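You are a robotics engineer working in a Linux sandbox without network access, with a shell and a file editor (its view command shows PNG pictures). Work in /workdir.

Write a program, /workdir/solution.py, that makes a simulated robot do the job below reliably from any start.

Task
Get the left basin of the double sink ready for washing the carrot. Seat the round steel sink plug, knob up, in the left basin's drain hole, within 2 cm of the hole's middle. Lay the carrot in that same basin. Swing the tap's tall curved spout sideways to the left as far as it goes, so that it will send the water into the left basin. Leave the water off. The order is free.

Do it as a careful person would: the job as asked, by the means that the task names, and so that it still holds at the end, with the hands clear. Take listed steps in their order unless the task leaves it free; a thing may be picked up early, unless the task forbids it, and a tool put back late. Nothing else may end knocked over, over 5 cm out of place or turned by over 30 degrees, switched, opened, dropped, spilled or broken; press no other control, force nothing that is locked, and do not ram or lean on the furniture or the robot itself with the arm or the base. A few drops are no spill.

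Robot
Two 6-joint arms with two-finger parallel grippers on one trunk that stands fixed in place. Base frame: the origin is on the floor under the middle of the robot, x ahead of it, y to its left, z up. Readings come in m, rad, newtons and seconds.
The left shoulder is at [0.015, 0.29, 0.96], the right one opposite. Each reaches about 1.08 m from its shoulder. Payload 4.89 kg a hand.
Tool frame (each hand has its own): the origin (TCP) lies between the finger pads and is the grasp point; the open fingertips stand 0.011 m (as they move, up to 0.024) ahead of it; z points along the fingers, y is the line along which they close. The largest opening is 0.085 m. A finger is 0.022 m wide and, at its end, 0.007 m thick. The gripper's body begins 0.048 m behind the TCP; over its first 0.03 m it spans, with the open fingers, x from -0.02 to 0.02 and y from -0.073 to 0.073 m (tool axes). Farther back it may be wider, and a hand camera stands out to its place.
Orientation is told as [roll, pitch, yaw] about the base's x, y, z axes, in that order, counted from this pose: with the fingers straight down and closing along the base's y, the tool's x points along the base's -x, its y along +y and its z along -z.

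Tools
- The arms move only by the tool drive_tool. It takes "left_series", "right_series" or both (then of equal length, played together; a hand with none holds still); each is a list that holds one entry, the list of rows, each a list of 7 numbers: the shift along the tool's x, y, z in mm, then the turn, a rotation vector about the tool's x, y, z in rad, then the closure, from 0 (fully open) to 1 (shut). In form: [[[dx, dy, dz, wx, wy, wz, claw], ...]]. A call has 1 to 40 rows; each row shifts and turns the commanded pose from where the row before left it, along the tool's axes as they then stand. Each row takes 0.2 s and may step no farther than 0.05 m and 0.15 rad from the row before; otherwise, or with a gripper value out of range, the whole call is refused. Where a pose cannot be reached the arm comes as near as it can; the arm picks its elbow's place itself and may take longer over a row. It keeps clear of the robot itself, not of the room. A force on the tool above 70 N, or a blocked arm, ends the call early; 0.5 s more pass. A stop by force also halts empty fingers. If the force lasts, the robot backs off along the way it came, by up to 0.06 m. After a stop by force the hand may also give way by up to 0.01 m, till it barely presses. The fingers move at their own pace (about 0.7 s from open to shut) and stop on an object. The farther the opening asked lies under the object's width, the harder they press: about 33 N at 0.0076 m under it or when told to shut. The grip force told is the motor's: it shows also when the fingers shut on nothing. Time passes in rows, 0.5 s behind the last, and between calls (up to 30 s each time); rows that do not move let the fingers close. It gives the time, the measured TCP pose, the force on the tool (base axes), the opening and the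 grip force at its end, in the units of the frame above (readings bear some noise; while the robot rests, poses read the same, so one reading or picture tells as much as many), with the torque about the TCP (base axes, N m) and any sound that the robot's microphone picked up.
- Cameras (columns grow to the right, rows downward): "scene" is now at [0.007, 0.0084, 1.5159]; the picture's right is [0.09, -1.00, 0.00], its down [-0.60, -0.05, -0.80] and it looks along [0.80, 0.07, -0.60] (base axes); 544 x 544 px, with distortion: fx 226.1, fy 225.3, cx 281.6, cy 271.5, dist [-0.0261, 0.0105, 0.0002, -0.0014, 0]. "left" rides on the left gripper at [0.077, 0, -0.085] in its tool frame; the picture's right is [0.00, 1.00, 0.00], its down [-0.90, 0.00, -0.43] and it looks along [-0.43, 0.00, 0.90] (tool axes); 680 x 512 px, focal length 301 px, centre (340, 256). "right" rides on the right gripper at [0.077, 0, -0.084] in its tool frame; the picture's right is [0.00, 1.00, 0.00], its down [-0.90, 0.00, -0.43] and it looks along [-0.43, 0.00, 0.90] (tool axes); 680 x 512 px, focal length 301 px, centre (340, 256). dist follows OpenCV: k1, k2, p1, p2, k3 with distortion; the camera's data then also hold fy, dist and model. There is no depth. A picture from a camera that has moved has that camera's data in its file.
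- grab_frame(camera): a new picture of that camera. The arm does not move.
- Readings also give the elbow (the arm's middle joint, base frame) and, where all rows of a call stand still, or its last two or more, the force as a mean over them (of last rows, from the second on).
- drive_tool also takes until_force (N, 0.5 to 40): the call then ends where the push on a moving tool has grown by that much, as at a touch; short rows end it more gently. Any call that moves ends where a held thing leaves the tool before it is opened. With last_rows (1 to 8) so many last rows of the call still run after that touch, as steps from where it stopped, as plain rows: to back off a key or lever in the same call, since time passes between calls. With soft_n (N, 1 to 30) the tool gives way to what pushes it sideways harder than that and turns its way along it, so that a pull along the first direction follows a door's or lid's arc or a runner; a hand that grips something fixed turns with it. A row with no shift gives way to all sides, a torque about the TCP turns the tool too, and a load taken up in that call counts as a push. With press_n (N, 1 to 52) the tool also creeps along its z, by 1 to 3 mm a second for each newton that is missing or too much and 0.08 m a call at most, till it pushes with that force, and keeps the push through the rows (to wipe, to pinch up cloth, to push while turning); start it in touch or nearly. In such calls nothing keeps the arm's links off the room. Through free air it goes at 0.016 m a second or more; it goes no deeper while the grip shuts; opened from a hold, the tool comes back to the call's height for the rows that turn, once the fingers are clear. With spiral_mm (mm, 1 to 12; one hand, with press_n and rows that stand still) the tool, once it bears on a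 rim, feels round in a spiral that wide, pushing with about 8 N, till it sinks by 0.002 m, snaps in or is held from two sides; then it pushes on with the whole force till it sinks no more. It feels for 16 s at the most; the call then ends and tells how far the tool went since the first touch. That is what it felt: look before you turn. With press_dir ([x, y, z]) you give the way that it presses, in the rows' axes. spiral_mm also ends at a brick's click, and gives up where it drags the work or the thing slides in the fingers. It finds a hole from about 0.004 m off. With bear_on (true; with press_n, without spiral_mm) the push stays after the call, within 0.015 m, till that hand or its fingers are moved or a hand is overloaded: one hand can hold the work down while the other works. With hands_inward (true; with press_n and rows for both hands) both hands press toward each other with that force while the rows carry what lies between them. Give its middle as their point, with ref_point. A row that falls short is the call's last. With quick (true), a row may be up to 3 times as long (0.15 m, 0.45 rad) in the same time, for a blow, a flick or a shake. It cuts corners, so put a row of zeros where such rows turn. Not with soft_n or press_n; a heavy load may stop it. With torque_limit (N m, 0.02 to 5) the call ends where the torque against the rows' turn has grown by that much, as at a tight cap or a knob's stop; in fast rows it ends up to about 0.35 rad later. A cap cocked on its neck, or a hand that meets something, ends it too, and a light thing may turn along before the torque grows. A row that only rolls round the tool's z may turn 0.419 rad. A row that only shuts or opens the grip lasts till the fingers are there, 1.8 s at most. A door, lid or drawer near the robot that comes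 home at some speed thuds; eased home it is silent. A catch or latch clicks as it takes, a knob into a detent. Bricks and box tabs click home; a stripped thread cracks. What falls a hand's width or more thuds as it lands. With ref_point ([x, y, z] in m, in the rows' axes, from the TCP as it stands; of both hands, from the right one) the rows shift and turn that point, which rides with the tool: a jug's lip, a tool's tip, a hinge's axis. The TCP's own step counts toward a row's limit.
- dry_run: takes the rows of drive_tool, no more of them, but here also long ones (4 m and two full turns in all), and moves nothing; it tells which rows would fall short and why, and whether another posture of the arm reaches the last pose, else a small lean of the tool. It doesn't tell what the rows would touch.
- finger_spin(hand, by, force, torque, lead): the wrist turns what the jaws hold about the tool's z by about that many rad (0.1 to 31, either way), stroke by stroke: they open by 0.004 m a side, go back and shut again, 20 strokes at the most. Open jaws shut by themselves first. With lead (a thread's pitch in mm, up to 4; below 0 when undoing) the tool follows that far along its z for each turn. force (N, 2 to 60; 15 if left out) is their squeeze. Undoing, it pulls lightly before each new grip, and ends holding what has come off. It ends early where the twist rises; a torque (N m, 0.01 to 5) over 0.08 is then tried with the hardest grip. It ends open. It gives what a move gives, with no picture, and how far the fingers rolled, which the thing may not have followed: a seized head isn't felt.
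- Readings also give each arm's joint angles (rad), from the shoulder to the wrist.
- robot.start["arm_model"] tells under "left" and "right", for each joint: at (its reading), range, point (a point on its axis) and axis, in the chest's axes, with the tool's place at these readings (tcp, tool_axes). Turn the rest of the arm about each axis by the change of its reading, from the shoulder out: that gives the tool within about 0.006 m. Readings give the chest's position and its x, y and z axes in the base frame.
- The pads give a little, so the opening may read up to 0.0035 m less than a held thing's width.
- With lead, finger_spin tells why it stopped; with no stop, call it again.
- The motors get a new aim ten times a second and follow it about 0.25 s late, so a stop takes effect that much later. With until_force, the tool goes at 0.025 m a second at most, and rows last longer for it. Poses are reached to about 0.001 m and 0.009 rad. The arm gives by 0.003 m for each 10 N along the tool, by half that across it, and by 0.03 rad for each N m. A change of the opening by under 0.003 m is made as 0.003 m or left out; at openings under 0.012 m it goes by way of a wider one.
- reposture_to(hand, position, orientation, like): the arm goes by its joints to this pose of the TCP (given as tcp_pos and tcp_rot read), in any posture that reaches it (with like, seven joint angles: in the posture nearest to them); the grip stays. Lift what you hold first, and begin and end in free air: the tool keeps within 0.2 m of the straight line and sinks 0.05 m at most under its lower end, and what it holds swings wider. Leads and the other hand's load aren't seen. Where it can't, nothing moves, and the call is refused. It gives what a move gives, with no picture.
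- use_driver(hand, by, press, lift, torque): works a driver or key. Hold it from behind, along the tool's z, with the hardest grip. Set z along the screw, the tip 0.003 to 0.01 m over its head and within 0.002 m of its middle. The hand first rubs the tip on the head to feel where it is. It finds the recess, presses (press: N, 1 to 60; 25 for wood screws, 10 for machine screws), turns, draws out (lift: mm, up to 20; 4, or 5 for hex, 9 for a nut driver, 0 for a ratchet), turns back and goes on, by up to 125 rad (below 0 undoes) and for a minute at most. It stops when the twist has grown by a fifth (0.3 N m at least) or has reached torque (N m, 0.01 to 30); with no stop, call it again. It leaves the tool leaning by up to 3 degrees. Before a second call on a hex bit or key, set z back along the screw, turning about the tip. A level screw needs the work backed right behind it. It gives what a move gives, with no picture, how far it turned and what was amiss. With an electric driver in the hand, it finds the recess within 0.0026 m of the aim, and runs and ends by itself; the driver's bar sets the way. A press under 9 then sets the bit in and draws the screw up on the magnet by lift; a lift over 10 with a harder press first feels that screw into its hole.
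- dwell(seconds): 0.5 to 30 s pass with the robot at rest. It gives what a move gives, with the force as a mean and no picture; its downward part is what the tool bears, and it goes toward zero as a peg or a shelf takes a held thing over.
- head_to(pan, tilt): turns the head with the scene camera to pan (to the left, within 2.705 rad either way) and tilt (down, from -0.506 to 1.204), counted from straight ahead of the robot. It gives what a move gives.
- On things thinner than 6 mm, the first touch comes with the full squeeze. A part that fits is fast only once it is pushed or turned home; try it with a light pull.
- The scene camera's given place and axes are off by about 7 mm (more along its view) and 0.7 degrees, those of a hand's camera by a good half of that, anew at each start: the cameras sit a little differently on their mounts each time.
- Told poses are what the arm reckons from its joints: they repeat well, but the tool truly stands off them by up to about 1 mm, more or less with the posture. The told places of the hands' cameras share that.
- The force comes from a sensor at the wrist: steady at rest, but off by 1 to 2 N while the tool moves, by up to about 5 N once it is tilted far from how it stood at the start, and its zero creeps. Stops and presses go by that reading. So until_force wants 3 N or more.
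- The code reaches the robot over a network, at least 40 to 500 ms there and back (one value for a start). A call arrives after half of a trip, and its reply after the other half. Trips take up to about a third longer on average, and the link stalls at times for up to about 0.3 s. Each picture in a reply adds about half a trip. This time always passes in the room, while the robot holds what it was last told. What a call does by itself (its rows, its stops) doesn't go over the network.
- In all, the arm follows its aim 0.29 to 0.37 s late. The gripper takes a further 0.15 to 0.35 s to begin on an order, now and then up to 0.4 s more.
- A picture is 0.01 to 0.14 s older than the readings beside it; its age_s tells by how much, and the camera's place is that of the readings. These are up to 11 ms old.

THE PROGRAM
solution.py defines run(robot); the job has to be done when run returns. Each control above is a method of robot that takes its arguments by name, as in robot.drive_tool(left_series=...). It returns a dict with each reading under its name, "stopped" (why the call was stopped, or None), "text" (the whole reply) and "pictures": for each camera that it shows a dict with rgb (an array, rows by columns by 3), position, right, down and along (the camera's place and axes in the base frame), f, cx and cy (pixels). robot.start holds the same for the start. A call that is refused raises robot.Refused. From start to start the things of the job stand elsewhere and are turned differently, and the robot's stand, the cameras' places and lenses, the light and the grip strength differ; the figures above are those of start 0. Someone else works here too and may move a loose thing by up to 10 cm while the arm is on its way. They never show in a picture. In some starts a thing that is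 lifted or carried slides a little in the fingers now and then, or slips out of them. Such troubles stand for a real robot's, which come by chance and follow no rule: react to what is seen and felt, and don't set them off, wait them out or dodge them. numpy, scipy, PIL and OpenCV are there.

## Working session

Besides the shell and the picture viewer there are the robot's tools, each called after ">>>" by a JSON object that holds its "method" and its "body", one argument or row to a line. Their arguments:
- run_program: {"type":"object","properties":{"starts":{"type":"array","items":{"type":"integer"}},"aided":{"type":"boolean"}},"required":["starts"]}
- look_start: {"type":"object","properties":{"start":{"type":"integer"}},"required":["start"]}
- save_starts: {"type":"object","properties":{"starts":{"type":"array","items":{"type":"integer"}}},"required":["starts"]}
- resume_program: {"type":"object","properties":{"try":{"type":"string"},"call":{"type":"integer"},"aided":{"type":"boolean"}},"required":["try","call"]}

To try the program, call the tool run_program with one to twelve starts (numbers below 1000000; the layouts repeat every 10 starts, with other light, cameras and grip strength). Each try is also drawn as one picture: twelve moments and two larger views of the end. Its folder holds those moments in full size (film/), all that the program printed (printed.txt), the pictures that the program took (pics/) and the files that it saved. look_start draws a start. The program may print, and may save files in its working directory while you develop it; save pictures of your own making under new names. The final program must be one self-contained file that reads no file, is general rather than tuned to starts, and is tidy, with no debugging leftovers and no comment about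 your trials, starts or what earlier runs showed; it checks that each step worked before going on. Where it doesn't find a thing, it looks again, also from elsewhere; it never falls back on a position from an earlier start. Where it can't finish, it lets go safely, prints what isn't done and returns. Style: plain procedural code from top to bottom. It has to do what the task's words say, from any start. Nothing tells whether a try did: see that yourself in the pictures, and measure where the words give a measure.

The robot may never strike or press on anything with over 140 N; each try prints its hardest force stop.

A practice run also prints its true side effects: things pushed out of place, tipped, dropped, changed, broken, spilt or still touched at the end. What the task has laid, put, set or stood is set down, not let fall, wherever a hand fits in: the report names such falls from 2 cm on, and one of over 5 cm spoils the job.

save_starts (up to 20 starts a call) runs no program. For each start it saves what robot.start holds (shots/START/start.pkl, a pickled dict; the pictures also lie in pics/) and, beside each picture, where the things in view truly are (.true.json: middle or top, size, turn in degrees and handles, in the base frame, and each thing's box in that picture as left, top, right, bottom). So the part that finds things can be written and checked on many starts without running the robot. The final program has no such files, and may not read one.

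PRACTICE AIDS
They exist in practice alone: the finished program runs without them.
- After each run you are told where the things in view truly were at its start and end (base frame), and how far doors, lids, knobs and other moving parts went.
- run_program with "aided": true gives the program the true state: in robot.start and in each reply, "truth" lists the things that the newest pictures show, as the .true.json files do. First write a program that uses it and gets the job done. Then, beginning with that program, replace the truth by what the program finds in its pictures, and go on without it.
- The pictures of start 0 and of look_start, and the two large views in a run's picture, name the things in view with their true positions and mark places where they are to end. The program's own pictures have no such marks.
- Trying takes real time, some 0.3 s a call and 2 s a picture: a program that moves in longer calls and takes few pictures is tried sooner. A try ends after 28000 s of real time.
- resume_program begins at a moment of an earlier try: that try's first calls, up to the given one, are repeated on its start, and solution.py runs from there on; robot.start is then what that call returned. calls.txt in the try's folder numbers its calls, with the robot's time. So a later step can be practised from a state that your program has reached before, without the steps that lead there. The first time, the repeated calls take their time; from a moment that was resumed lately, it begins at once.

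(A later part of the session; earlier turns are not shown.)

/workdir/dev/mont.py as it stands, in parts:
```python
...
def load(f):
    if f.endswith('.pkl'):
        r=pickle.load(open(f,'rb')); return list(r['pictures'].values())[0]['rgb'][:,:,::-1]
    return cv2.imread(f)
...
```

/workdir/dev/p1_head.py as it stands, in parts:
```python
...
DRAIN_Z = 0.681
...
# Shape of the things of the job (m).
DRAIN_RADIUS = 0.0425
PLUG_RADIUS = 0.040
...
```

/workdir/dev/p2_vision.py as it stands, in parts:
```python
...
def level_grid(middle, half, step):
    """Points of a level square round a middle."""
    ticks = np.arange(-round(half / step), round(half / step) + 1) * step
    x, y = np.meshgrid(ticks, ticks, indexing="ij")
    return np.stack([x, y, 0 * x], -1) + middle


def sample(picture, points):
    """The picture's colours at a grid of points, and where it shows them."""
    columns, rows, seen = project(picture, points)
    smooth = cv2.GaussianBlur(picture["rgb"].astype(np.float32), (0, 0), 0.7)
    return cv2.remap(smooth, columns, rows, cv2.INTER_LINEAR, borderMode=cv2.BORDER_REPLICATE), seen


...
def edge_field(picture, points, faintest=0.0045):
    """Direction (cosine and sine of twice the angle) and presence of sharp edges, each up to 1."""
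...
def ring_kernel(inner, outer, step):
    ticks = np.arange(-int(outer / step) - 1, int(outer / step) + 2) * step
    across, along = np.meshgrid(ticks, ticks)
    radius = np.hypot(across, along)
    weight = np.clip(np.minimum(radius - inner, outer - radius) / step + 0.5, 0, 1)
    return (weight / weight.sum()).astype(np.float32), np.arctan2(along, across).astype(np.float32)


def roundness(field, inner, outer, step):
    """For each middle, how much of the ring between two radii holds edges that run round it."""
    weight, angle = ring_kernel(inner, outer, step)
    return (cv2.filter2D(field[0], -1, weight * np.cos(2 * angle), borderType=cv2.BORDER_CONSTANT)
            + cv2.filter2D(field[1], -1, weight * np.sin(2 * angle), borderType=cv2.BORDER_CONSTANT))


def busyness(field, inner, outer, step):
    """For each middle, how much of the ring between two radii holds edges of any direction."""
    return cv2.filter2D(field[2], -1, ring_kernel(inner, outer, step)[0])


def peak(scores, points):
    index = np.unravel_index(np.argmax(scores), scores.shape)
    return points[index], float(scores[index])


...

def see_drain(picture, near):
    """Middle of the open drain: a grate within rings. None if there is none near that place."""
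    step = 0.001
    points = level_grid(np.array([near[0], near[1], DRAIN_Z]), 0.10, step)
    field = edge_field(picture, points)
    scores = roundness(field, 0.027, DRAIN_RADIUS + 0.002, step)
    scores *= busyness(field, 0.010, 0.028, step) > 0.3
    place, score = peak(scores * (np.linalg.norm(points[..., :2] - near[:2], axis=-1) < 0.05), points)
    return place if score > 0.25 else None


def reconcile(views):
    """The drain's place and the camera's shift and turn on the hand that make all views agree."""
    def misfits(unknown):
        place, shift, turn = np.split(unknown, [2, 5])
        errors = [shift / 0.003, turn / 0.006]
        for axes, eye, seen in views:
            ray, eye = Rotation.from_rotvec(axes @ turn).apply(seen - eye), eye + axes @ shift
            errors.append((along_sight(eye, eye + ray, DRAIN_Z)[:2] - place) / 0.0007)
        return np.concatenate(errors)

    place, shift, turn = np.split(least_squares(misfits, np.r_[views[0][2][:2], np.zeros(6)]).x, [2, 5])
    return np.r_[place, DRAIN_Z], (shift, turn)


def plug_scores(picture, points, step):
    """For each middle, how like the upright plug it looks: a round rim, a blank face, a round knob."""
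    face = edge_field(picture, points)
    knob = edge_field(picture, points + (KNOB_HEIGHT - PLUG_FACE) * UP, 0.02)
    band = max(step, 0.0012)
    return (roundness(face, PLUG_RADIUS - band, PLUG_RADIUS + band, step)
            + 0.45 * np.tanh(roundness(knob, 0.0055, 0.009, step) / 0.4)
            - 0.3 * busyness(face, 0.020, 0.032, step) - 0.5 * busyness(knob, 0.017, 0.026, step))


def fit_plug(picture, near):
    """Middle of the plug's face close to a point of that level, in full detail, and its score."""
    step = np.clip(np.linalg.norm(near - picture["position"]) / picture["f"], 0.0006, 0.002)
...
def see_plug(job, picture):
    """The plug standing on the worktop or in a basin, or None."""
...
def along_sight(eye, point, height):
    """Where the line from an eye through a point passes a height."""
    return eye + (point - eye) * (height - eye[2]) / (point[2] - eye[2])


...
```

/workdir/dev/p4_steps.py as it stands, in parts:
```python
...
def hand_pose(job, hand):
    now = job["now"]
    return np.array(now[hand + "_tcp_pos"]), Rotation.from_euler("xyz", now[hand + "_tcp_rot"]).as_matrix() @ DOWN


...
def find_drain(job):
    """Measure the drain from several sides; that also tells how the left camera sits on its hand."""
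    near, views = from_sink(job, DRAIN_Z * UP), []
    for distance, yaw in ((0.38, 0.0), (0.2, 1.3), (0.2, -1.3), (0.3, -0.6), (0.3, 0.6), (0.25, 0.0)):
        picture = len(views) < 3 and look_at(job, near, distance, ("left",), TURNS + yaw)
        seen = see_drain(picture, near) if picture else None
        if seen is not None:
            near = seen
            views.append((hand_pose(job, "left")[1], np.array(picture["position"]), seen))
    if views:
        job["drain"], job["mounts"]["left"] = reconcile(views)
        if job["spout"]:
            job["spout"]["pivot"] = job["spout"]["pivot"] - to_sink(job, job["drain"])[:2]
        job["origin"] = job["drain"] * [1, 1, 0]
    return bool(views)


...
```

View /tmp/m.png

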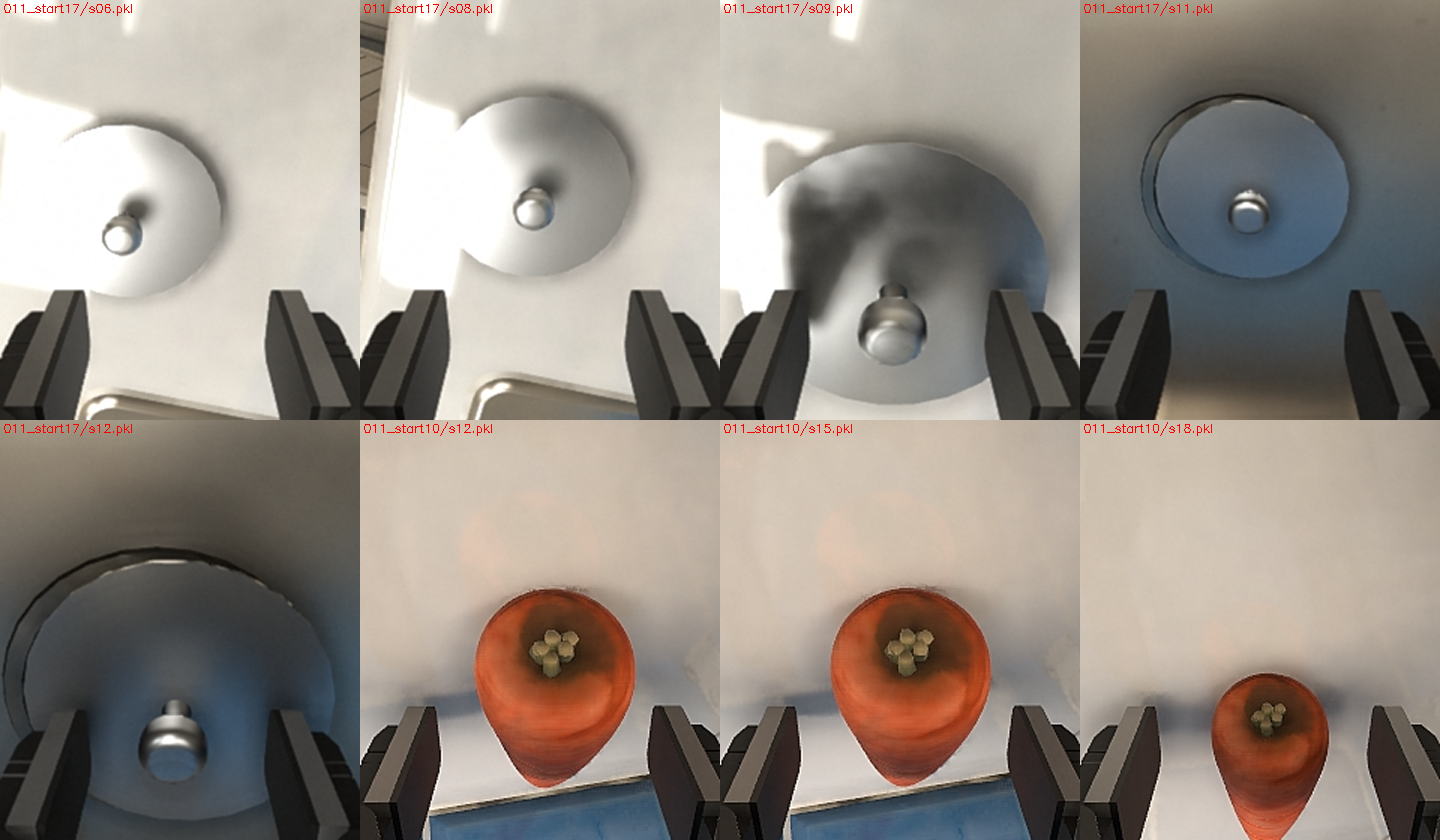

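```bash
cd /workdir; cat > dev/t_drain.py <<'E'
import sys,pickle,time,glob,re
exec(open('/workdir/dev/p1_head.py').read()+open('/workdir/dev/p2_vision.py').read())
np.set_printoptions(precision=1,suppress=True,linewidth=200)
ims=[]
for r in ['011_start17','011_start13','008_start3','009_start12']:
  row=[]
  for n in (3,4,5):
    d=pickle.load(open(f'/workdir/runs/{r}/s{n:02d}.pkl','rb')); pic=d['pictures']['left']
    p=see_drain(pic,np.array([.557,-.032,DRAIN_Z])); st=.0003
    col,_=sample(pic,level_grid(p,.051,st)); im=np.ascontiguousarray(col[...,::-1].astype(np.uint8))
    for R in (.0425,):
        for a in np.arange(0,6.28,.2): cv2.circle(im,(int(170.5+R/st*np.cos(a)),int(170.5+R/st*np.sin(a))),1,(0,255,0),-1)
    cv2.drawMarker(im,(170,170),(0,0,255),0,15); row.append(im)
  ims.append(np.vstack(row))
cv2.imwrite('/tmp/m.png',np.hstack(ims))
E
python dev/t_drain.py
```

```text
(no output)
```

View /tmp/m.png

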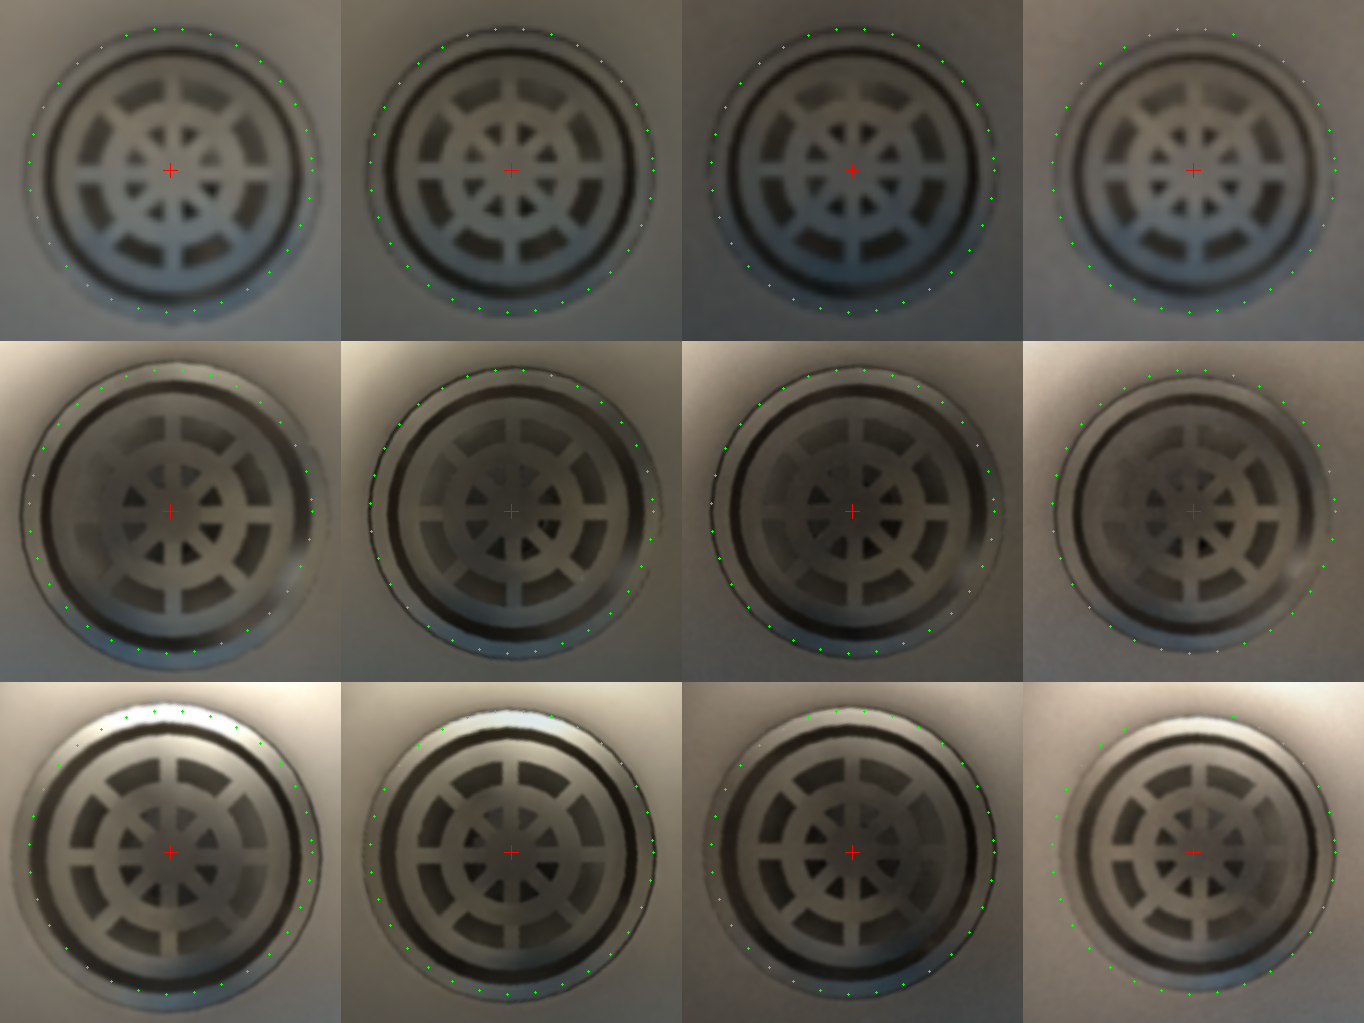

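```bash
cd /workdir; python - <<'E'
p='dev/p2_vision.py'; s=open(p).read()
a=s.index("def see_drain"); b=s.index("def plug_scores")
s=s[:a]+'''def see_drain(picture, near):
    """The open drain, a grate within rings, near a place: its middle and its dark ring's radius, or None."""
    step = 0.001
    points = level_grid(near, 0.10, step)
    field = edge_field(picture, points)
    scores = roundness(field, 0.7 * DRAIN_RING, 1.2 * DRAIN_RING, step) * (busyness(field, 0.010, 0.028, step) > 0.3)
    place, score = peak(scores * (np.linalg.norm(points - near, axis=-1) < 0.05), points)
    if score < 0.25:
        return None
    step, fits = 0.0004, []
    points = level_grid(place, 0.055, step)
    close = np.linalg.norm(points - place, axis=-1) < 0.005
    darkness = -np.log(sample(picture, points)[0].mean(-1) + 12)
    for radius in DRAIN_RING * np.linspace(0.88, 1.12, 49):
        core, band = (ring_mean(darkness, radius - half, radius + half, step) for half in (0.0014, 0.0035))
        fits.append((*peak(np.where(close, core - band, -1), points), radius))
    place, _, radius = max(fits, key=lambda fit: fit[1])
    return place, radius


def reconcile(views):
    """The drain's place and the camera's shift and turn on the hand that make all views agree."""
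    def misfits(unknown):
        place, shift, turn = np.split(unknown, [2, 5])
        errors = [shift / 0.005, turn / 0.006]
        for axes, told_eye, seen, radius in views:
            ray, eye = Rotation.from_rotvec(axes @ turn).apply(seen - told_eye), told_eye + axes @ shift
            middle = along_sight(eye, eye + ray, DRAIN_Z)
            size = radius * np.linalg.norm(middle - eye) / np.linalg.norm(ray)
            errors.append(np.r_[(middle[:2] - place) / 0.0005, (size - DRAIN_RING) / 0.0002])
        return np.concatenate(errors)

    place, shift, turn = np.split(least_squares(misfits, np.r_[views[0][2][:2], np.zeros(6)]).x, [2, 5])
    return np.r_[place, DRAIN_Z], (shift, turn)


'''+s[b:]
a=s.index("def busyness"); b=s.index("def peak")
s=s[:a]+'''def ring_mean(image, inner, outer, step):
    return cv2.filter2D(image, -1, ring_kernel(inner, outer, step)[0])


def busyness(field, inner, outer, step):
    """For each middle, how much of the ring between two radii holds edges of any direction."""
    return ring_mean(field[2], inner, outer, step)


'''+s[b:]
open(p,'w').write(s)
p='dev/p1_head.py'; s=open(p).read()
s=s.replace("DRAIN_RADIUS = 0.0425","DRAIN_RING = 0.0370")
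open(p,'w').write(s)
p='dev/p4_steps.py'; s=open(p).read()
s=s.replace('''        seen = see_drain(picture, near) if picture else None
        if seen is not None:
            near = seen
            views.append((hand_pose(job, "left")[1], np.array(picture["position"]), seen))
''','''        seen = picture and see_drain(picture, near)
        if seen:
            near = seen[0]
            views.append((hand_pose(job, "left")[1], np.array(picture["position"]), *seen))
''')
open(p,'w').write(s)
E
cat > dev/t_cal.py <<'E'
import sys,pickle,time,glob,re
exec(open('/workdir/dev/p1_head.py').read()+open('/workdir/dev/p2_vision.py').read())
np.set_printoptions(precision=1,suppress=True,linewidth=200)
T={0:(.366,.401),1:(.507,.396),2:(.297,.234),3:(.444,.328),4:(.543,.187),5:(.319,.435),6:(.303,.424),7:(.322,.311),8:(.313,.379),9:(.433,.328)}
Rs=[];E=[]
for r in sorted(glob.glob('/workdir/runs/00[89]_start*')+glob.glob('/workdir/runs/011_start*')):
    s=int(r.split('start')[1]); dr=np.array({4:[.807,-.082,DRAIN_Z],8:[.557,.019,DRAIN_Z]}.get(s%10,[.557,-.032,DRAIN_Z])); V=[]; t=time.time()
    for n in (3,4,5):
        d=pickle.load(open(f'{r}/s{n:02d}.pkl','rb')); pic=d['pictures']['left']
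        V.append((d['pose'][1],np.array(pic['position']),*see_drain(pic,dr)))
    t=time.time()-t
    h=np.array([v[1][2]-DRAIN_Z for v in V]); R=np.array([v[3] for v in V])
    A=np.linalg.lstsq(np.c_[np.ones(3),1/h],1/R,rcond=None)[0]; Rs.append(1/A[0])
    p,(sh,tu)=reconcile(V)
    old=eval(re.search(r"find_drain.*'left': (\[\[.*?\]\])",open(r+'/log.txt').read())[1]); osh,otu=map(np.array,old)
    d=pickle.load(open(f'{r}/s06.pkl','rb')); pic=d['pictures']['left']; ax=d['pose'][1]
    pic['position']=pic['position']+ax@(sh-osh)
    for k in ('right','down','along'): pic[k]=Rotation.from_rotvec(ax@(tu-otu)).apply(pic[k])
    q=see_plug(d,pic); e=((q['place']-[*T[s%10],.868])@ax)[:2]*1000 if q else np.zeros(2)*np.nan
    E.append([*(p-dr)[:2]*1000,*e])
    print(s,R*1000,'R %.1f'%(1000/A[0]),'drain',(p-dr)[:2]*1000,'shift',sh*1000,'turn',tu*1000,'plug',e,q and round(q['score'],2))
print(np.mean(Rs),np.std(Rs),t); print(np.nanmean(E,0),np.nanstd(E,0))
E
python dev/t_cal.py
```

```text
0 [35.7 35.9 35.9] R 35.5 drain [-0.6 -0.1] shift [ 1.8  3.2 -6.3] turn [-4.  -7.3 -1.2] plug [ 0.8 -0.5] 0.73
1 [36.1 36.3 36.3] R 35.9 drain [0.2 1.9] shift [-0.5  2.3 -4.8] turn [-5.   5.5 -1.4] plug [-0.   2.5] 0.96
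3 [36.1 36.6 36.6] R 35.5 drain [-2.2  1.2] shift [ 3.1 -1.2 -2.5] turn [ 3.8 -4.2  1. ] plug [-0.7 -1.1] 0.92
4 [35.9 36.4 36.3] R 35.4 drain [1.1 0.4] shift [ 0.6 -0.5 -3.9] turn [-1.2 -4.6 -0.3] plug [-0.6  2. ] 0.78
5 [35.5 35.3 35.3] R 35.7 drain [-0.9 -0.1] shift [ 1.4 -0.7 -9.6] turn [0.8 0.1 0.2] plug [-0.2 -2.2] 0.99
12 [35.  34.4 34.4] R 35.6 drain [-0.8 -0.9] shift [  5.3  -1.6 -14.6] turn [-0.7 -5.9 -0.2] plug [-0.4 -0.8] 0.7
6 [35.9 36.3 36.3] R 35.5 drain [1.4 1. ] shift [-2.5 -2.7 -4.7] turn [ 3.2 -1.4  0.9] plug [-0.4 -0.2] 0.8
7 [35.5 35.3 35.3] R 35.7 drain [-1.1  0.4] shift [ 6.4 -0.2 -9.6] turn [-0.8  0.5 -0.2] plug [ 1.5 -1.7] 0.71
8 [35.7 35.9 36.1] R 35.4 drain [ 1.2 -0.9] shift [-1.4 -1.1 -6.1] turn [ 3.2 -3.7  0.7] plug [-2.8  1.6] 0.83
9 [35.1 34.8 35. ] R 35.5 drain [ 0.9 -1. ] shift [  3.7  -2.1 -12.2] turn [ 0.9 -2.5  0.2] plug [-0.6 -0.6] 0.9
10 [35.5 35.5 35.5] R 35.5 drain [ 0.7 -0.4] shift [ 4.9 -1.4 -8.7] turn [-3.5 -0.8 -0.9] plug [-1.   0.8] 1.04
11 [35.5 35.3 35.3] R 35.7 drain [-0.5  0.5] shift [-1.   4.1 -9.8] turn [-5.9  1.7 -1.4] plug [ 0.6 -0.3] 0.93
13 [36.1 36.8 36.6] R 35.4 drain [0.4 2.6] shift [-3.1  0.8 -2.2] turn [ 1.8 -3.5  0.4] plug [2.3 0. ] 1.03
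14 [35.3 35.1 35. ] R 35.7 drain [-0.  -0.6] shift [  7.   -4.  -11.3] turn [2.8 0.5 0.6] plug [-0.4  0.5] 0.87
15 [35.3 35.  35. ] R 35.8 drain [-1.7 -0.4] shift [  2.3   3.2 -12.2] turn [-0.3  7.6  0.1] plug [-0.9 -1.3] 0.86
16 [36.1 36.4 36.4] R 35.7 drain [-0.6 -1.1] shift [ 1.9 -3.1 -3.7] turn [1.4 1.  0.4] plug [-3.3  0.9] 0.95
17 [37.2 38.9 38.7] R 35.6 drain [1.6 1.7] shift [-2.1 -0.5  8.2] turn [-7.8 -7.5 -2.2] plug [0.4 1.4] 0.8
18 [35.9 35.9 35.9] R 35.9 drain [1.2 0. ] shift [-2.5 -1.4 -7. ] turn [ 1.3 10.8  0.9] plug [1.4 0.1] 0.88
0.03560396133158087 0.0001557274271625228 1.1790759563446045
[ 0.   0.2 -0.2  0. ] [1.1 1.1 1.3 1.2]
```

```bash
cd /workdir; ls; wc -l dev/p*.py; cat dev/build.sh; cat dev/p1_head.py
```

```text
dev
pics
runs
shots
solution.py
start0
summ.py
  139 dev/p1_head.py
  266 dev/p2_vision.py
  221 dev/p3_plan.py
  391 dev/p4_steps.py
 1017 total
#!/bin/bash
cd /workdir/dev; cat p1_head.py p2_vision.py p3_plan.py p4_steps.py > sol.py; cat sol.py "$@" > ../solution.py
"""Seat the plug in the left basin, lay the carrot beside it and swing the spout to the left.

The sink is found by its outline and gives the frame (u toward the wall, v to the left, origin
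in the left drain) in which the room is modelled. Every pose and path is checked against that
model for the whole arm. Each thing is looked at again from close by before it is gripped,
is set down by touch, and is looked at once more where it lies.
"""
import cv2
import numpy as np
from scipy.optimize import least_squares
from scipy.sparse.csgraph import shortest_path
from scipy.spatial.transform import Rotation

# Shape of the sink and its surroundings, in the sink's frame (m).
WORKTOP_Z = 0.860
RIM_Z = 0.866
FLOOR_Z = 0.684
DRAIN_Z = 0.681
WORKTOP_FRONT, WALL = -0.312, 0.330
SINK_FRONT, SINK_BACK, SINK_LEFT = -0.231, 0.255, 0.233
BASINS = np.array([[-0.008, 0.0], [-0.008, -0.364]])
BASIN_HALF = np.array([0.181, 0.170])
BASIN_CORNER = 0.08
TAP_SEAT = np.array([0.173, -0.202])
BOXES = np.array([
    [[-0.005, 0.525, 0.86], [0.33, 1.30, 0.995]],    # wire rack and what stands behind it
    [[-0.005, 0.75, 0.86], [0.33, 1.30, 1.25]],      # steamer
    [[-0.05, 0.70, 1.52], [0.33, 1.60, 2.30]],       # wall cupboard
    [[0.22, -0.53, 1.08], [0.33, -0.23, 1.38]],      # utensil holder
    [[0.145, -0.23, 0.86], [0.20, -0.10, 0.99]]])    # tap body with its water lever
DRUMS = np.array([                                   # u, v, radius, foot, top
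    [0.115, 0.600, 0.095, 0.98, 1.10],               # scrap bin
    [0.115, 0.600, 0.125, 1.09, 1.225]])             # its liner

# Shape of the things of the job (m).
DRAIN_RING = 0.0370
PLUG_RADIUS = 0.040
PLUG_FACE = 0.008
KNOB_HEIGHT = 0.024
CARROT_LENGTH = 0.167
CARROT_AXIS = 0.014
CARROT_BALANCE = 0.025
SPOUT_REACH = 0.136
SPOUT_TIP_Z = 1.128
SPOUT_BEND_Z = 1.138

# The robot.
DOWN = np.diag([-1.0, 1.0, -1.0])
UP = np.array([0.0, 0.0, 1.0])
SIDE = {"left": 1.0, "right": -1.0}
FULL_OPENING = 0.085
FINGERTIP = 0.023
HAND_CAMERA = np.array([0.077, 0.0, -0.085])

# How the job is done.
KINDS = ("plug", "carrot")
ATTEMPTS = 12
OPENING = {"plug": 0.045, "carrot": 0.060}
RELEASE = {"plug": 0.035, "carrot": 0.050}
GRIP_WIDTHS = {"plug": (0.011, 0.020), "carrot": (0.018, 0.038)}
CARROT_BESIDE = 0.078
PLUG_LIKENESS = 0.58
HOVER, LIFT = 0.075, 0.045
ROOMY, TIGHT = 0.025, 0.006
TURNS = np.radians([0] + [sign * degrees for degrees in range(15, 180, 15) for sign in (1, -1)] + [180])
FREE_SPOTS = ([-0.05, 0.35], [-0.17, 0.35], [0.08, 0.33])
SEARCH_PLACES = ([-0.15, 0.38, WORKTOP_Z], [0.15, 0.33, WORKTOP_Z], [0.0, 0.0, FLOOR_Z],
                 [-0.2, 0.65, WORKTOP_Z], [-0.2, 0.0, WORKTOP_Z], [0.0, -0.36, FLOOR_Z])


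# ---------------------------------------------------------------- geometry

def unit(vectors):
    return vectors / np.maximum(np.linalg.norm(vectors, axis=-1, keepdims=True), 1e-9)


def turn_z(angle):
    return Rotation.from_euler("z", angle).as_matrix()


def heading(angles):
    return np.stack([np.cos(angles), np.sin(angles), np.zeros_like(angles)], -1)


def both_ways(*degrees):
    """Angles in radians, each to both sides, in the given order."""
    return np.radians(list(dict.fromkeys(sign * angle for angle in degrees for sign in (1, -1))))


def tool_axes(yaw, roll=0.0, lean=0.0):
    """Tool axes: fingers down, leant forward about the closing line, rolled, then turned."""
    angles = np.stack(np.broadcast_arrays(yaw, roll, -np.asarray(lean)), -1)
    return Rotation.from_euler("ZXY", angles).as_matrix() @ DOWN


def angle_between(axes, others):
    trace = (axes * others).sum((-1, -2))
    return np.arccos(np.clip((trace - 1) / 2, -1, 1))


def combinations(*values):
    return [grid.ravel() for grid in np.meshgrid(*values, indexing="ij")]


def to_sink(job, points):
    return (np.asarray(points) - job["origin"]) @ turn_z(job["yaw"])


def from_sink(job, points):
    return np.asarray(points) @ turn_z(job["yaw"]).T + job["origin"]


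def inside_basin(places, which):
    """How far places of the sink's frame lie inside a basin's opening (below 0: outside)."""
    beyond = np.abs(places[..., :2] - BASINS[which]) - BASIN_HALF + BASIN_CORNER
    return (BASIN_CORNER - np.linalg.norm(np.maximum(beyond, 0), axis=-1)
            - np.minimum(beyond.max(-1), 0))


def bears_things(job, points, level):
    """Whether a thing can lie at these points on the worktop or on a basin's floor."""
    places = to_sink(job, points)
    inside = np.maximum(inside_basin(places, 0), inside_basin(places, 1))
    if level == FLOOR_Z:
        return inside > 0.015
    return (inside < 0.015) & (places[..., 0] > WORKTOP_FRONT) & (places[..., 0] < WALL)


def spout_line(pivot, angle, count=24):
    """Middle line of the spout. Angle 0 points at the front of the sink, below 0 is left."""
    bend = np.linspace(0, np.pi, count // 2)
    riser = np.linspace(0.96, SPOUT_BEND_Z, count // 2, endpoint=False)
    out = np.r_[0 * riser, SPOUT_REACH / 2 * (1 - np.cos(bend)), SPOUT_REACH]
    height = np.r_[riser, SPOUT_BEND_Z + SPOUT_REACH / 2 * np.sin(bend), SPOUT_TIP_Z]
    pivot, angle = np.asarray(pivot), np.asarray(angle)[..., None]
    u, v = pivot[..., :1] - out * np.cos(angle), pivot[..., 1:2] - out * np.sin(angle)
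    return np.stack(np.broadcast_arrays(u, v, height), -1)
```

```bash
cd /workdir; cat dev/p2_vision.py
```

```text
# ---------------------------------------------------------------- vision

def project(picture, points):
    """Pixel columns and rows of points, and whether they lie in the picture."""
    rays = points - np.asarray(picture["position"])
    depth = rays @ np.asarray(picture["along"])
    x = rays @ np.asarray(picture["right"]) / np.maximum(depth, 1e-3)
    y = rays @ np.asarray(picture["down"]) / np.maximum(depth, 1e-3)
    if picture.get("dist") is not None:
        k1, k2, p1, p2, k3 = picture["dist"]
        r = np.minimum(x * x + y * y, 4.0)
        gain = 1 + r * (k1 + r * (k2 + r * k3))
        x, y = (x * gain + 2 * p1 * x * y + p2 * (r + 2 * x * x),
                y * gain + p1 * (r + 2 * y * y) + 2 * p2 * x * y)
    columns = picture["cx"] - 0.5 + picture["f"] * x
    rows = picture["cy"] - 0.5 + picture.get("fy", picture["f"]) * y
    height, width = picture["rgb"].shape[:2]
    seen = (depth > 0.02) & (columns > 1) & (columns < width - 2) & (rows > 1) & (rows < height - 2)
    return columns.astype(np.float32), rows.astype(np.float32), seen


def level_grid(middle, half, step):
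    """Points of a level square round a middle."""
    ticks = np.arange(-round(half / step), round(half / step) + 1) * step
    x, y = np.meshgrid(ticks, ticks, indexing="ij")
    return np.stack([x, y, 0 * x], -1) + middle


def sample(picture, points):
    """The picture's colours at a grid of points, and where it shows them."""
    columns, rows, seen = project(picture, points)
    smooth = cv2.GaussianBlur(picture["rgb"].astype(np.float32), (0, 0), 0.7)
    return cv2.remap(smooth, columns, rows, cv2.INTER_LINEAR, borderMode=cv2.BORDER_REPLICATE), seen


def slopes(colours, blur):
    smooth = cv2.GaussianBlur(np.log(colours + 12), (0, 0), blur)
    return cv2.Sobel(smooth, -1, 1, 0, scale=0.125), cv2.Sobel(smooth, -1, 0, 1, scale=0.125)


def edge_field(picture, points, faintest=0.0045):
    """Direction (cosine and sine of twice the angle) and presence of sharp edges, each up to 1."""
    colours, seen = sample(picture, points)
    across, along = (slope - cv2.GaussianBlur(slope, (0, 0), 4) for slope in slopes(colours, 0.8))
    energy = (across ** 2 + along ** 2).sum(-1)
    grain = np.percentile(energy[seen], 35) if seen.any() else 1.0
    weight = (seen / (energy + 12 * grain + faintest ** 2)).astype(np.float32)
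    return ((across ** 2 - along ** 2).sum(-1) * weight, (2 * across * along).sum(-1) * weight,
            energy * weight)


def ring_kernel(inner, outer, step):
    ticks = np.arange(-int(outer / step) - 1, int(outer / step) + 2) * step
    across, along = np.meshgrid(ticks, ticks)
    radius = np.hypot(across, along)
    weight = np.clip(np.minimum(radius - inner, outer - radius) / step + 0.5, 0, 1)
    return (weight / weight.sum()).astype(np.float32), np.arctan2(along, across).astype(np.float32)


def roundness(field, inner, outer, step):
    """For each middle, how much of the ring between two radii holds edges that run round it."""
    weight, angle = ring_kernel(inner, outer, step)
    return (cv2.filter2D(field[0], -1, weight * np.cos(2 * angle), borderType=cv2.BORDER_CONSTANT)
            + cv2.filter2D(field[1], -1, weight * np.sin(2 * angle), borderType=cv2.BORDER_CONSTANT))


def ring_mean(image, inner, outer, step):
    return cv2.filter2D(image, -1, ring_kernel(inner, outer, step)[0])


def busyness(field, inner, outer, step):
    """For each middle, how much of the ring between two radii holds edges of any direction."""
    return ring_mean(field[2], inner, outer, step)


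def peak(scores, points):
    index = np.unravel_index(np.argmax(scores), scores.shape)
    return points[index], float(scores[index])


def see_sink(pictures):
    """Origin and yaw of the sink's frame from its dark shape in the pale worktop, or None."""
    step, reach = 0.004, 200
    points = level_grid(np.array([0.7, -0.05, RIM_Z]), 0.9, step)
    trial_yaws = np.radians(np.arange(-30, 30.1, 0.25))
    paleness, views, yaws = 0, 0, []
    for picture in pictures:
        colours, seen = sample(picture, points)
        if seen.mean() < 0.02:
            continue
        grey = np.log(colours.min(-1) + 12)
        split = np.percentile(grey[seen], 92) - 0.5
        paleness, views = paleness + np.tanh(4 * (grey - split)) * seen, views + seen
        slope = slopes(colours.min(-1), 0.8)[1]
        strong = seen & (np.abs(slope) > 0.04)
        sharpness = []
        for yaw in trial_yaws:
            lines = (points[strong] @ heading(yaw) + 1) / step
            sharpness.append((np.bincount(lines.astype(int), np.sign(slope[strong])) ** 2).sum())
        yaws.append(trial_yaws[np.argmax(np.convolve(sharpness, np.hanning(7), "same"))])
    if not yaws:
        return None
    yaw = float(np.median(yaws))
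    u, v, _ = np.moveaxis(level_grid(np.zeros(3), reach * step, step) @ turn_z(yaw), -1, 0)
    region = (u > WORKTOP_FRONT) & (u < WALL + 0.08) & (v > -0.6) & (v < SINK_LEFT + 0.16)
    pale = region & (u < WALL) & ((u < SINK_FRONT) | (u > SINK_BACK) | (v > SINK_LEFT))
    dark = region & ~pale
    kernel = (pale / pale.sum() - dark / dark.sum()).astype(np.float32) / 2
    paleness = (paleness / np.maximum(views, 1)).astype(np.float32)
    place, score = peak(cv2.filter2D(paleness, -1, kernel, borderType=cv2.BORDER_CONSTANT), points)
    return (place * [1, 1, 0], yaw) if score > 0.4 else None


def see_drain(picture, near):
    """The open drain, a grate within rings, near a place: its middle and its dark ring's radius, or None."""
    step = 0.001
    points = level_grid(near, 0.10, step)
    field = edge_field(picture, points)
    scores = roundness(field, 0.7 * DRAIN_RING, 1.2 * DRAIN_RING, step) * (busyness(field, 0.010, 0.028, step) > 0.3)
    place, score = peak(scores * (np.linalg.norm(points - near, axis=-1) < 0.05), points)
    if score < 0.25:
        return None
    step, fits = 0.0004, []
    points = level_grid(place, 0.055, step)
    close = np.linalg.norm(points - place, axis=-1) < 0.005
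    darkness = -np.log(sample(picture, points)[0].mean(-1) + 12)
    for radius in DRAIN_RING * np.linspace(0.88, 1.12, 49):
        core, band = (ring_mean(darkness, radius - half, radius + half, step) for half in (0.0014, 0.0035))
        fits.append((*peak(np.where(close, core - band, -1), points), radius))
    place, _, radius = max(fits, key=lambda fit: fit[1])
    return place, radius


def reconcile(views):
    """The drain's place and the camera's shift and turn on the hand that make all views agree."""
    def misfits(unknown):
        place, shift, turn = np.split(unknown, [2, 5])
        errors = [shift / 0.005, turn / 0.006]
        for axes, told_eye, seen, radius in views:
            ray, eye = Rotation.from_rotvec(axes @ turn).apply(seen - told_eye), told_eye + axes @ shift
            middle = along_sight(eye, eye + ray, DRAIN_Z)
            size = radius * np.linalg.norm(middle - eye) / np.linalg.norm(ray)
            errors.append(np.r_[(middle[:2] - place) / 0.0005, (size - DRAIN_RING) / 0.0002])
        return np.concatenate(errors)

    place, shift, turn = np.split(least_squares(misfits, np.r_[views[0][2][:2], np.zeros(6)]).x, [2, 5])
    return np.r_[place, DRAIN_Z], (shift, turn)


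def plug_scores(picture, points, step):
    """For each middle, how like the upright plug it looks: a round rim, a blank face, a round knob."""
    face = edge_field(picture, points)
    knob = edge_field(picture, points + (KNOB_HEIGHT - PLUG_FACE) * UP, 0.02)
    band = max(step, 0.0012)
    return (roundness(face, PLUG_RADIUS - band, PLUG_RADIUS + band, step)
            + 0.45 * np.tanh(roundness(knob, 0.0055, 0.009, step) / 0.4)
            - 0.3 * busyness(face, 0.020, 0.032, step) - 0.5 * busyness(knob, 0.017, 0.026, step))


def fit_plug(picture, near):
    """Middle of the plug's face close to a point of that level, in full detail, and its score."""
    step = np.clip(np.linalg.norm(near - picture["position"]) / picture["f"], 0.0006, 0.002)
    points = level_grid(near, 0.075, step)
    close = np.linalg.norm(points - near, axis=-1) < 0.008
    return peak(np.where(close, plug_scores(picture, points, step), -1), points)


def see_plug(job, picture):
    """The plug standing on the worktop or in a basin, or None."""
    step, found = 0.002, []
    for level, middle, half in ((WORKTOP_Z, [0, 0.1], 0.75), (FLOOR_Z, [0, -0.18], 0.38)):
        points = level_grid(from_sink(job, [*middle, level + PLUG_FACE]), half, step)
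        scores = plug_scores(picture, points, step) * bears_things(job, points, level)
        for _ in range(4):
            near = peak(scores, points)[0]
            scores[np.linalg.norm(points - near, axis=-1) < 0.02] = 0
            place, score = fit_plug(picture, near)
            if score > PLUG_LIKENESS and in_sight(job, picture["position"], place):
                found.append({"kind": "plug", "place": place, "level": level, "yaw": 0.0, "score": score})
    return max(found, key=lambda thing: thing["score"], default=None)


def orange(colours):
    red, green, blue = np.moveaxis(colours, -1, 0)
    return (red - green > 0.24 * (red + green) + 4) & (red - blue > 0.36 * (red + blue) + 4)


def along_sight(eye, point, height):
    """Where the line from an eye through a point passes a height."""
    return eye + (point - eye) * (height - eye[2]) / (point[2] - eye[2])


def fit_carrot(eye, patch, level):
    """The carrot that shows as this patch. Its yaw points at the thick end; its place is the grip's."""
    middle = patch.mean(0)
    axis = np.linalg.svd(patch - middle, full_matrices=False)[2][0]
    axis = -axis if (((patch - middle) @ axis) ** 3).mean() > 0 else axis
    along = (patch - middle) @ axis
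    tip = (along_sight(eye, middle + along.min() * axis, level + 0.006) - middle) @ axis
    butt = min((along_sight(eye, middle + along.max() * axis, level + height) - middle) @ axis
               for height in (0.004, 2 * CARROT_AXIS))
    return {"kind": "carrot", "place": middle + ((tip + butt) / 2 + CARROT_BALANCE) * axis, "level": level,
            "yaw": np.arctan2(axis[1], axis[0]), "score": 1 - abs((butt - tip) / CARROT_LENGTH - 1)}


def see_carrot(job, picture):
    """The carrot on the worktop or in a basin, or None."""
    step, eye, found = 0.002, np.array(picture["position"]), []
    for level in (WORKTOP_Z, FLOOR_Z):
        points = level_grid(from_sink(job, [0, 0.1, level + CARROT_AXIS]), 0.85, step)
        colours, seen = sample(picture, points)
        _, labels, stats, _ = cv2.connectedComponentsWithStats((orange(colours) & seen).astype(np.uint8))
        for label in 1 + np.flatnonzero(stats[1:, cv2.CC_STAT_AREA] * step ** 2 > 0.0007):
            patch = points[labels == label]
            if bears_things(job, patch.mean(0), level) and in_sight(job, eye, patch.mean(0)):
                found.append(fit_carrot(eye, patch, level))
    best = max(found, key=lambda thing: thing["score"], default=None)
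    return best if best and best["score"] > 0.35 else None


def still_there(picture, thing):
    """Whether the thing lies between the open fingers as it was seen from above."""
    if thing["kind"] == "plug":
        points = level_grid(grip_point(thing), 0.03, 0.0006)
        knob = roundness(edge_field(picture, points, 0.02), 0.0055, 0.009, 0.0006)
        return knob[np.linalg.norm(points - grip_point(thing), axis=-1) < 0.006].max() > 0.15
    ridge = np.linspace(-0.05, 0.035, 8)[None, :, None] * heading(thing["yaw"]) + 0.005 * UP
    colours, seen = sample(picture, thing["place"] + ridge)
    return (seen & ~orange(colours)).sum() < 2


def in_sight(job, eye, point):
    """Whether the line from an eye to a point clears the sink's rim."""
    eye = np.asarray(eye)
    share = np.clip((RIM_Z - point[2]) / np.maximum(eye[..., 2] - point[2], 1e-3), 0, 1)
    crossing = to_sink(job, point + share[..., None] * (eye - point))
    basin = int(np.argmin(np.abs(BASINS[:, 1] - to_sink(job, point)[1])))
    return (point[2] >= WORKTOP_Z) | (inside_basin(crossing, basin) > 0)


def spout_scores(job, picture, pivots, angles):
    """How well each spout's line runs along a warm-coloured tube in front of the blue wall."""
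    red, _, blue = np.moveaxis(cv2.GaussianBlur(picture["rgb"].astype(np.float32), (0, 0), 1.5), -1, 0)
    warmth = (red - blue) / (red + blue + 20)
    line = from_sink(job, spout_line(pivots, angles))
    aside = unit(np.cross(np.gradient(line, axis=-2), line - np.asarray(picture["position"])))
    values = []
    for offset in (-0.017, -0.006, 0.006, 0.017):
        columns, rows, seen = project(picture, line + offset * aside)
        values.append(cv2.remap(warmth, columns, rows, cv2.INTER_LINEAR) * seen)
    return (values[1] + values[2] - values[0] - values[3]).mean(-1) / 2


def see_spout(job, pictures):
    """The spout's pivot and angle in the sink's frame, searched from coarse to fine, or None."""
    pivot, reach, angle, sweep = TAP_SEAT, 0.04, 0.0, np.radians(100)
    for _ in range(3):
        ticks = np.linspace(-reach, reach, 11)
        u, v, angles = combinations(pivot[0] + ticks, pivot[1] + ticks, angle + np.linspace(-sweep, sweep, 41))
        pivots = np.stack([u, v], -1)
        scores = np.mean([spout_scores(job, picture, pivots, angles) for picture in pictures], 0)
        best = int(np.argmax(scores))
        pivot, angle, reach, sweep = pivots[best], angles[best], reach / 3, sweep / 6
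    return {"pivot": pivot, "angle": angle, "score": scores[best]} if scores[best] > 0.15 else None
```

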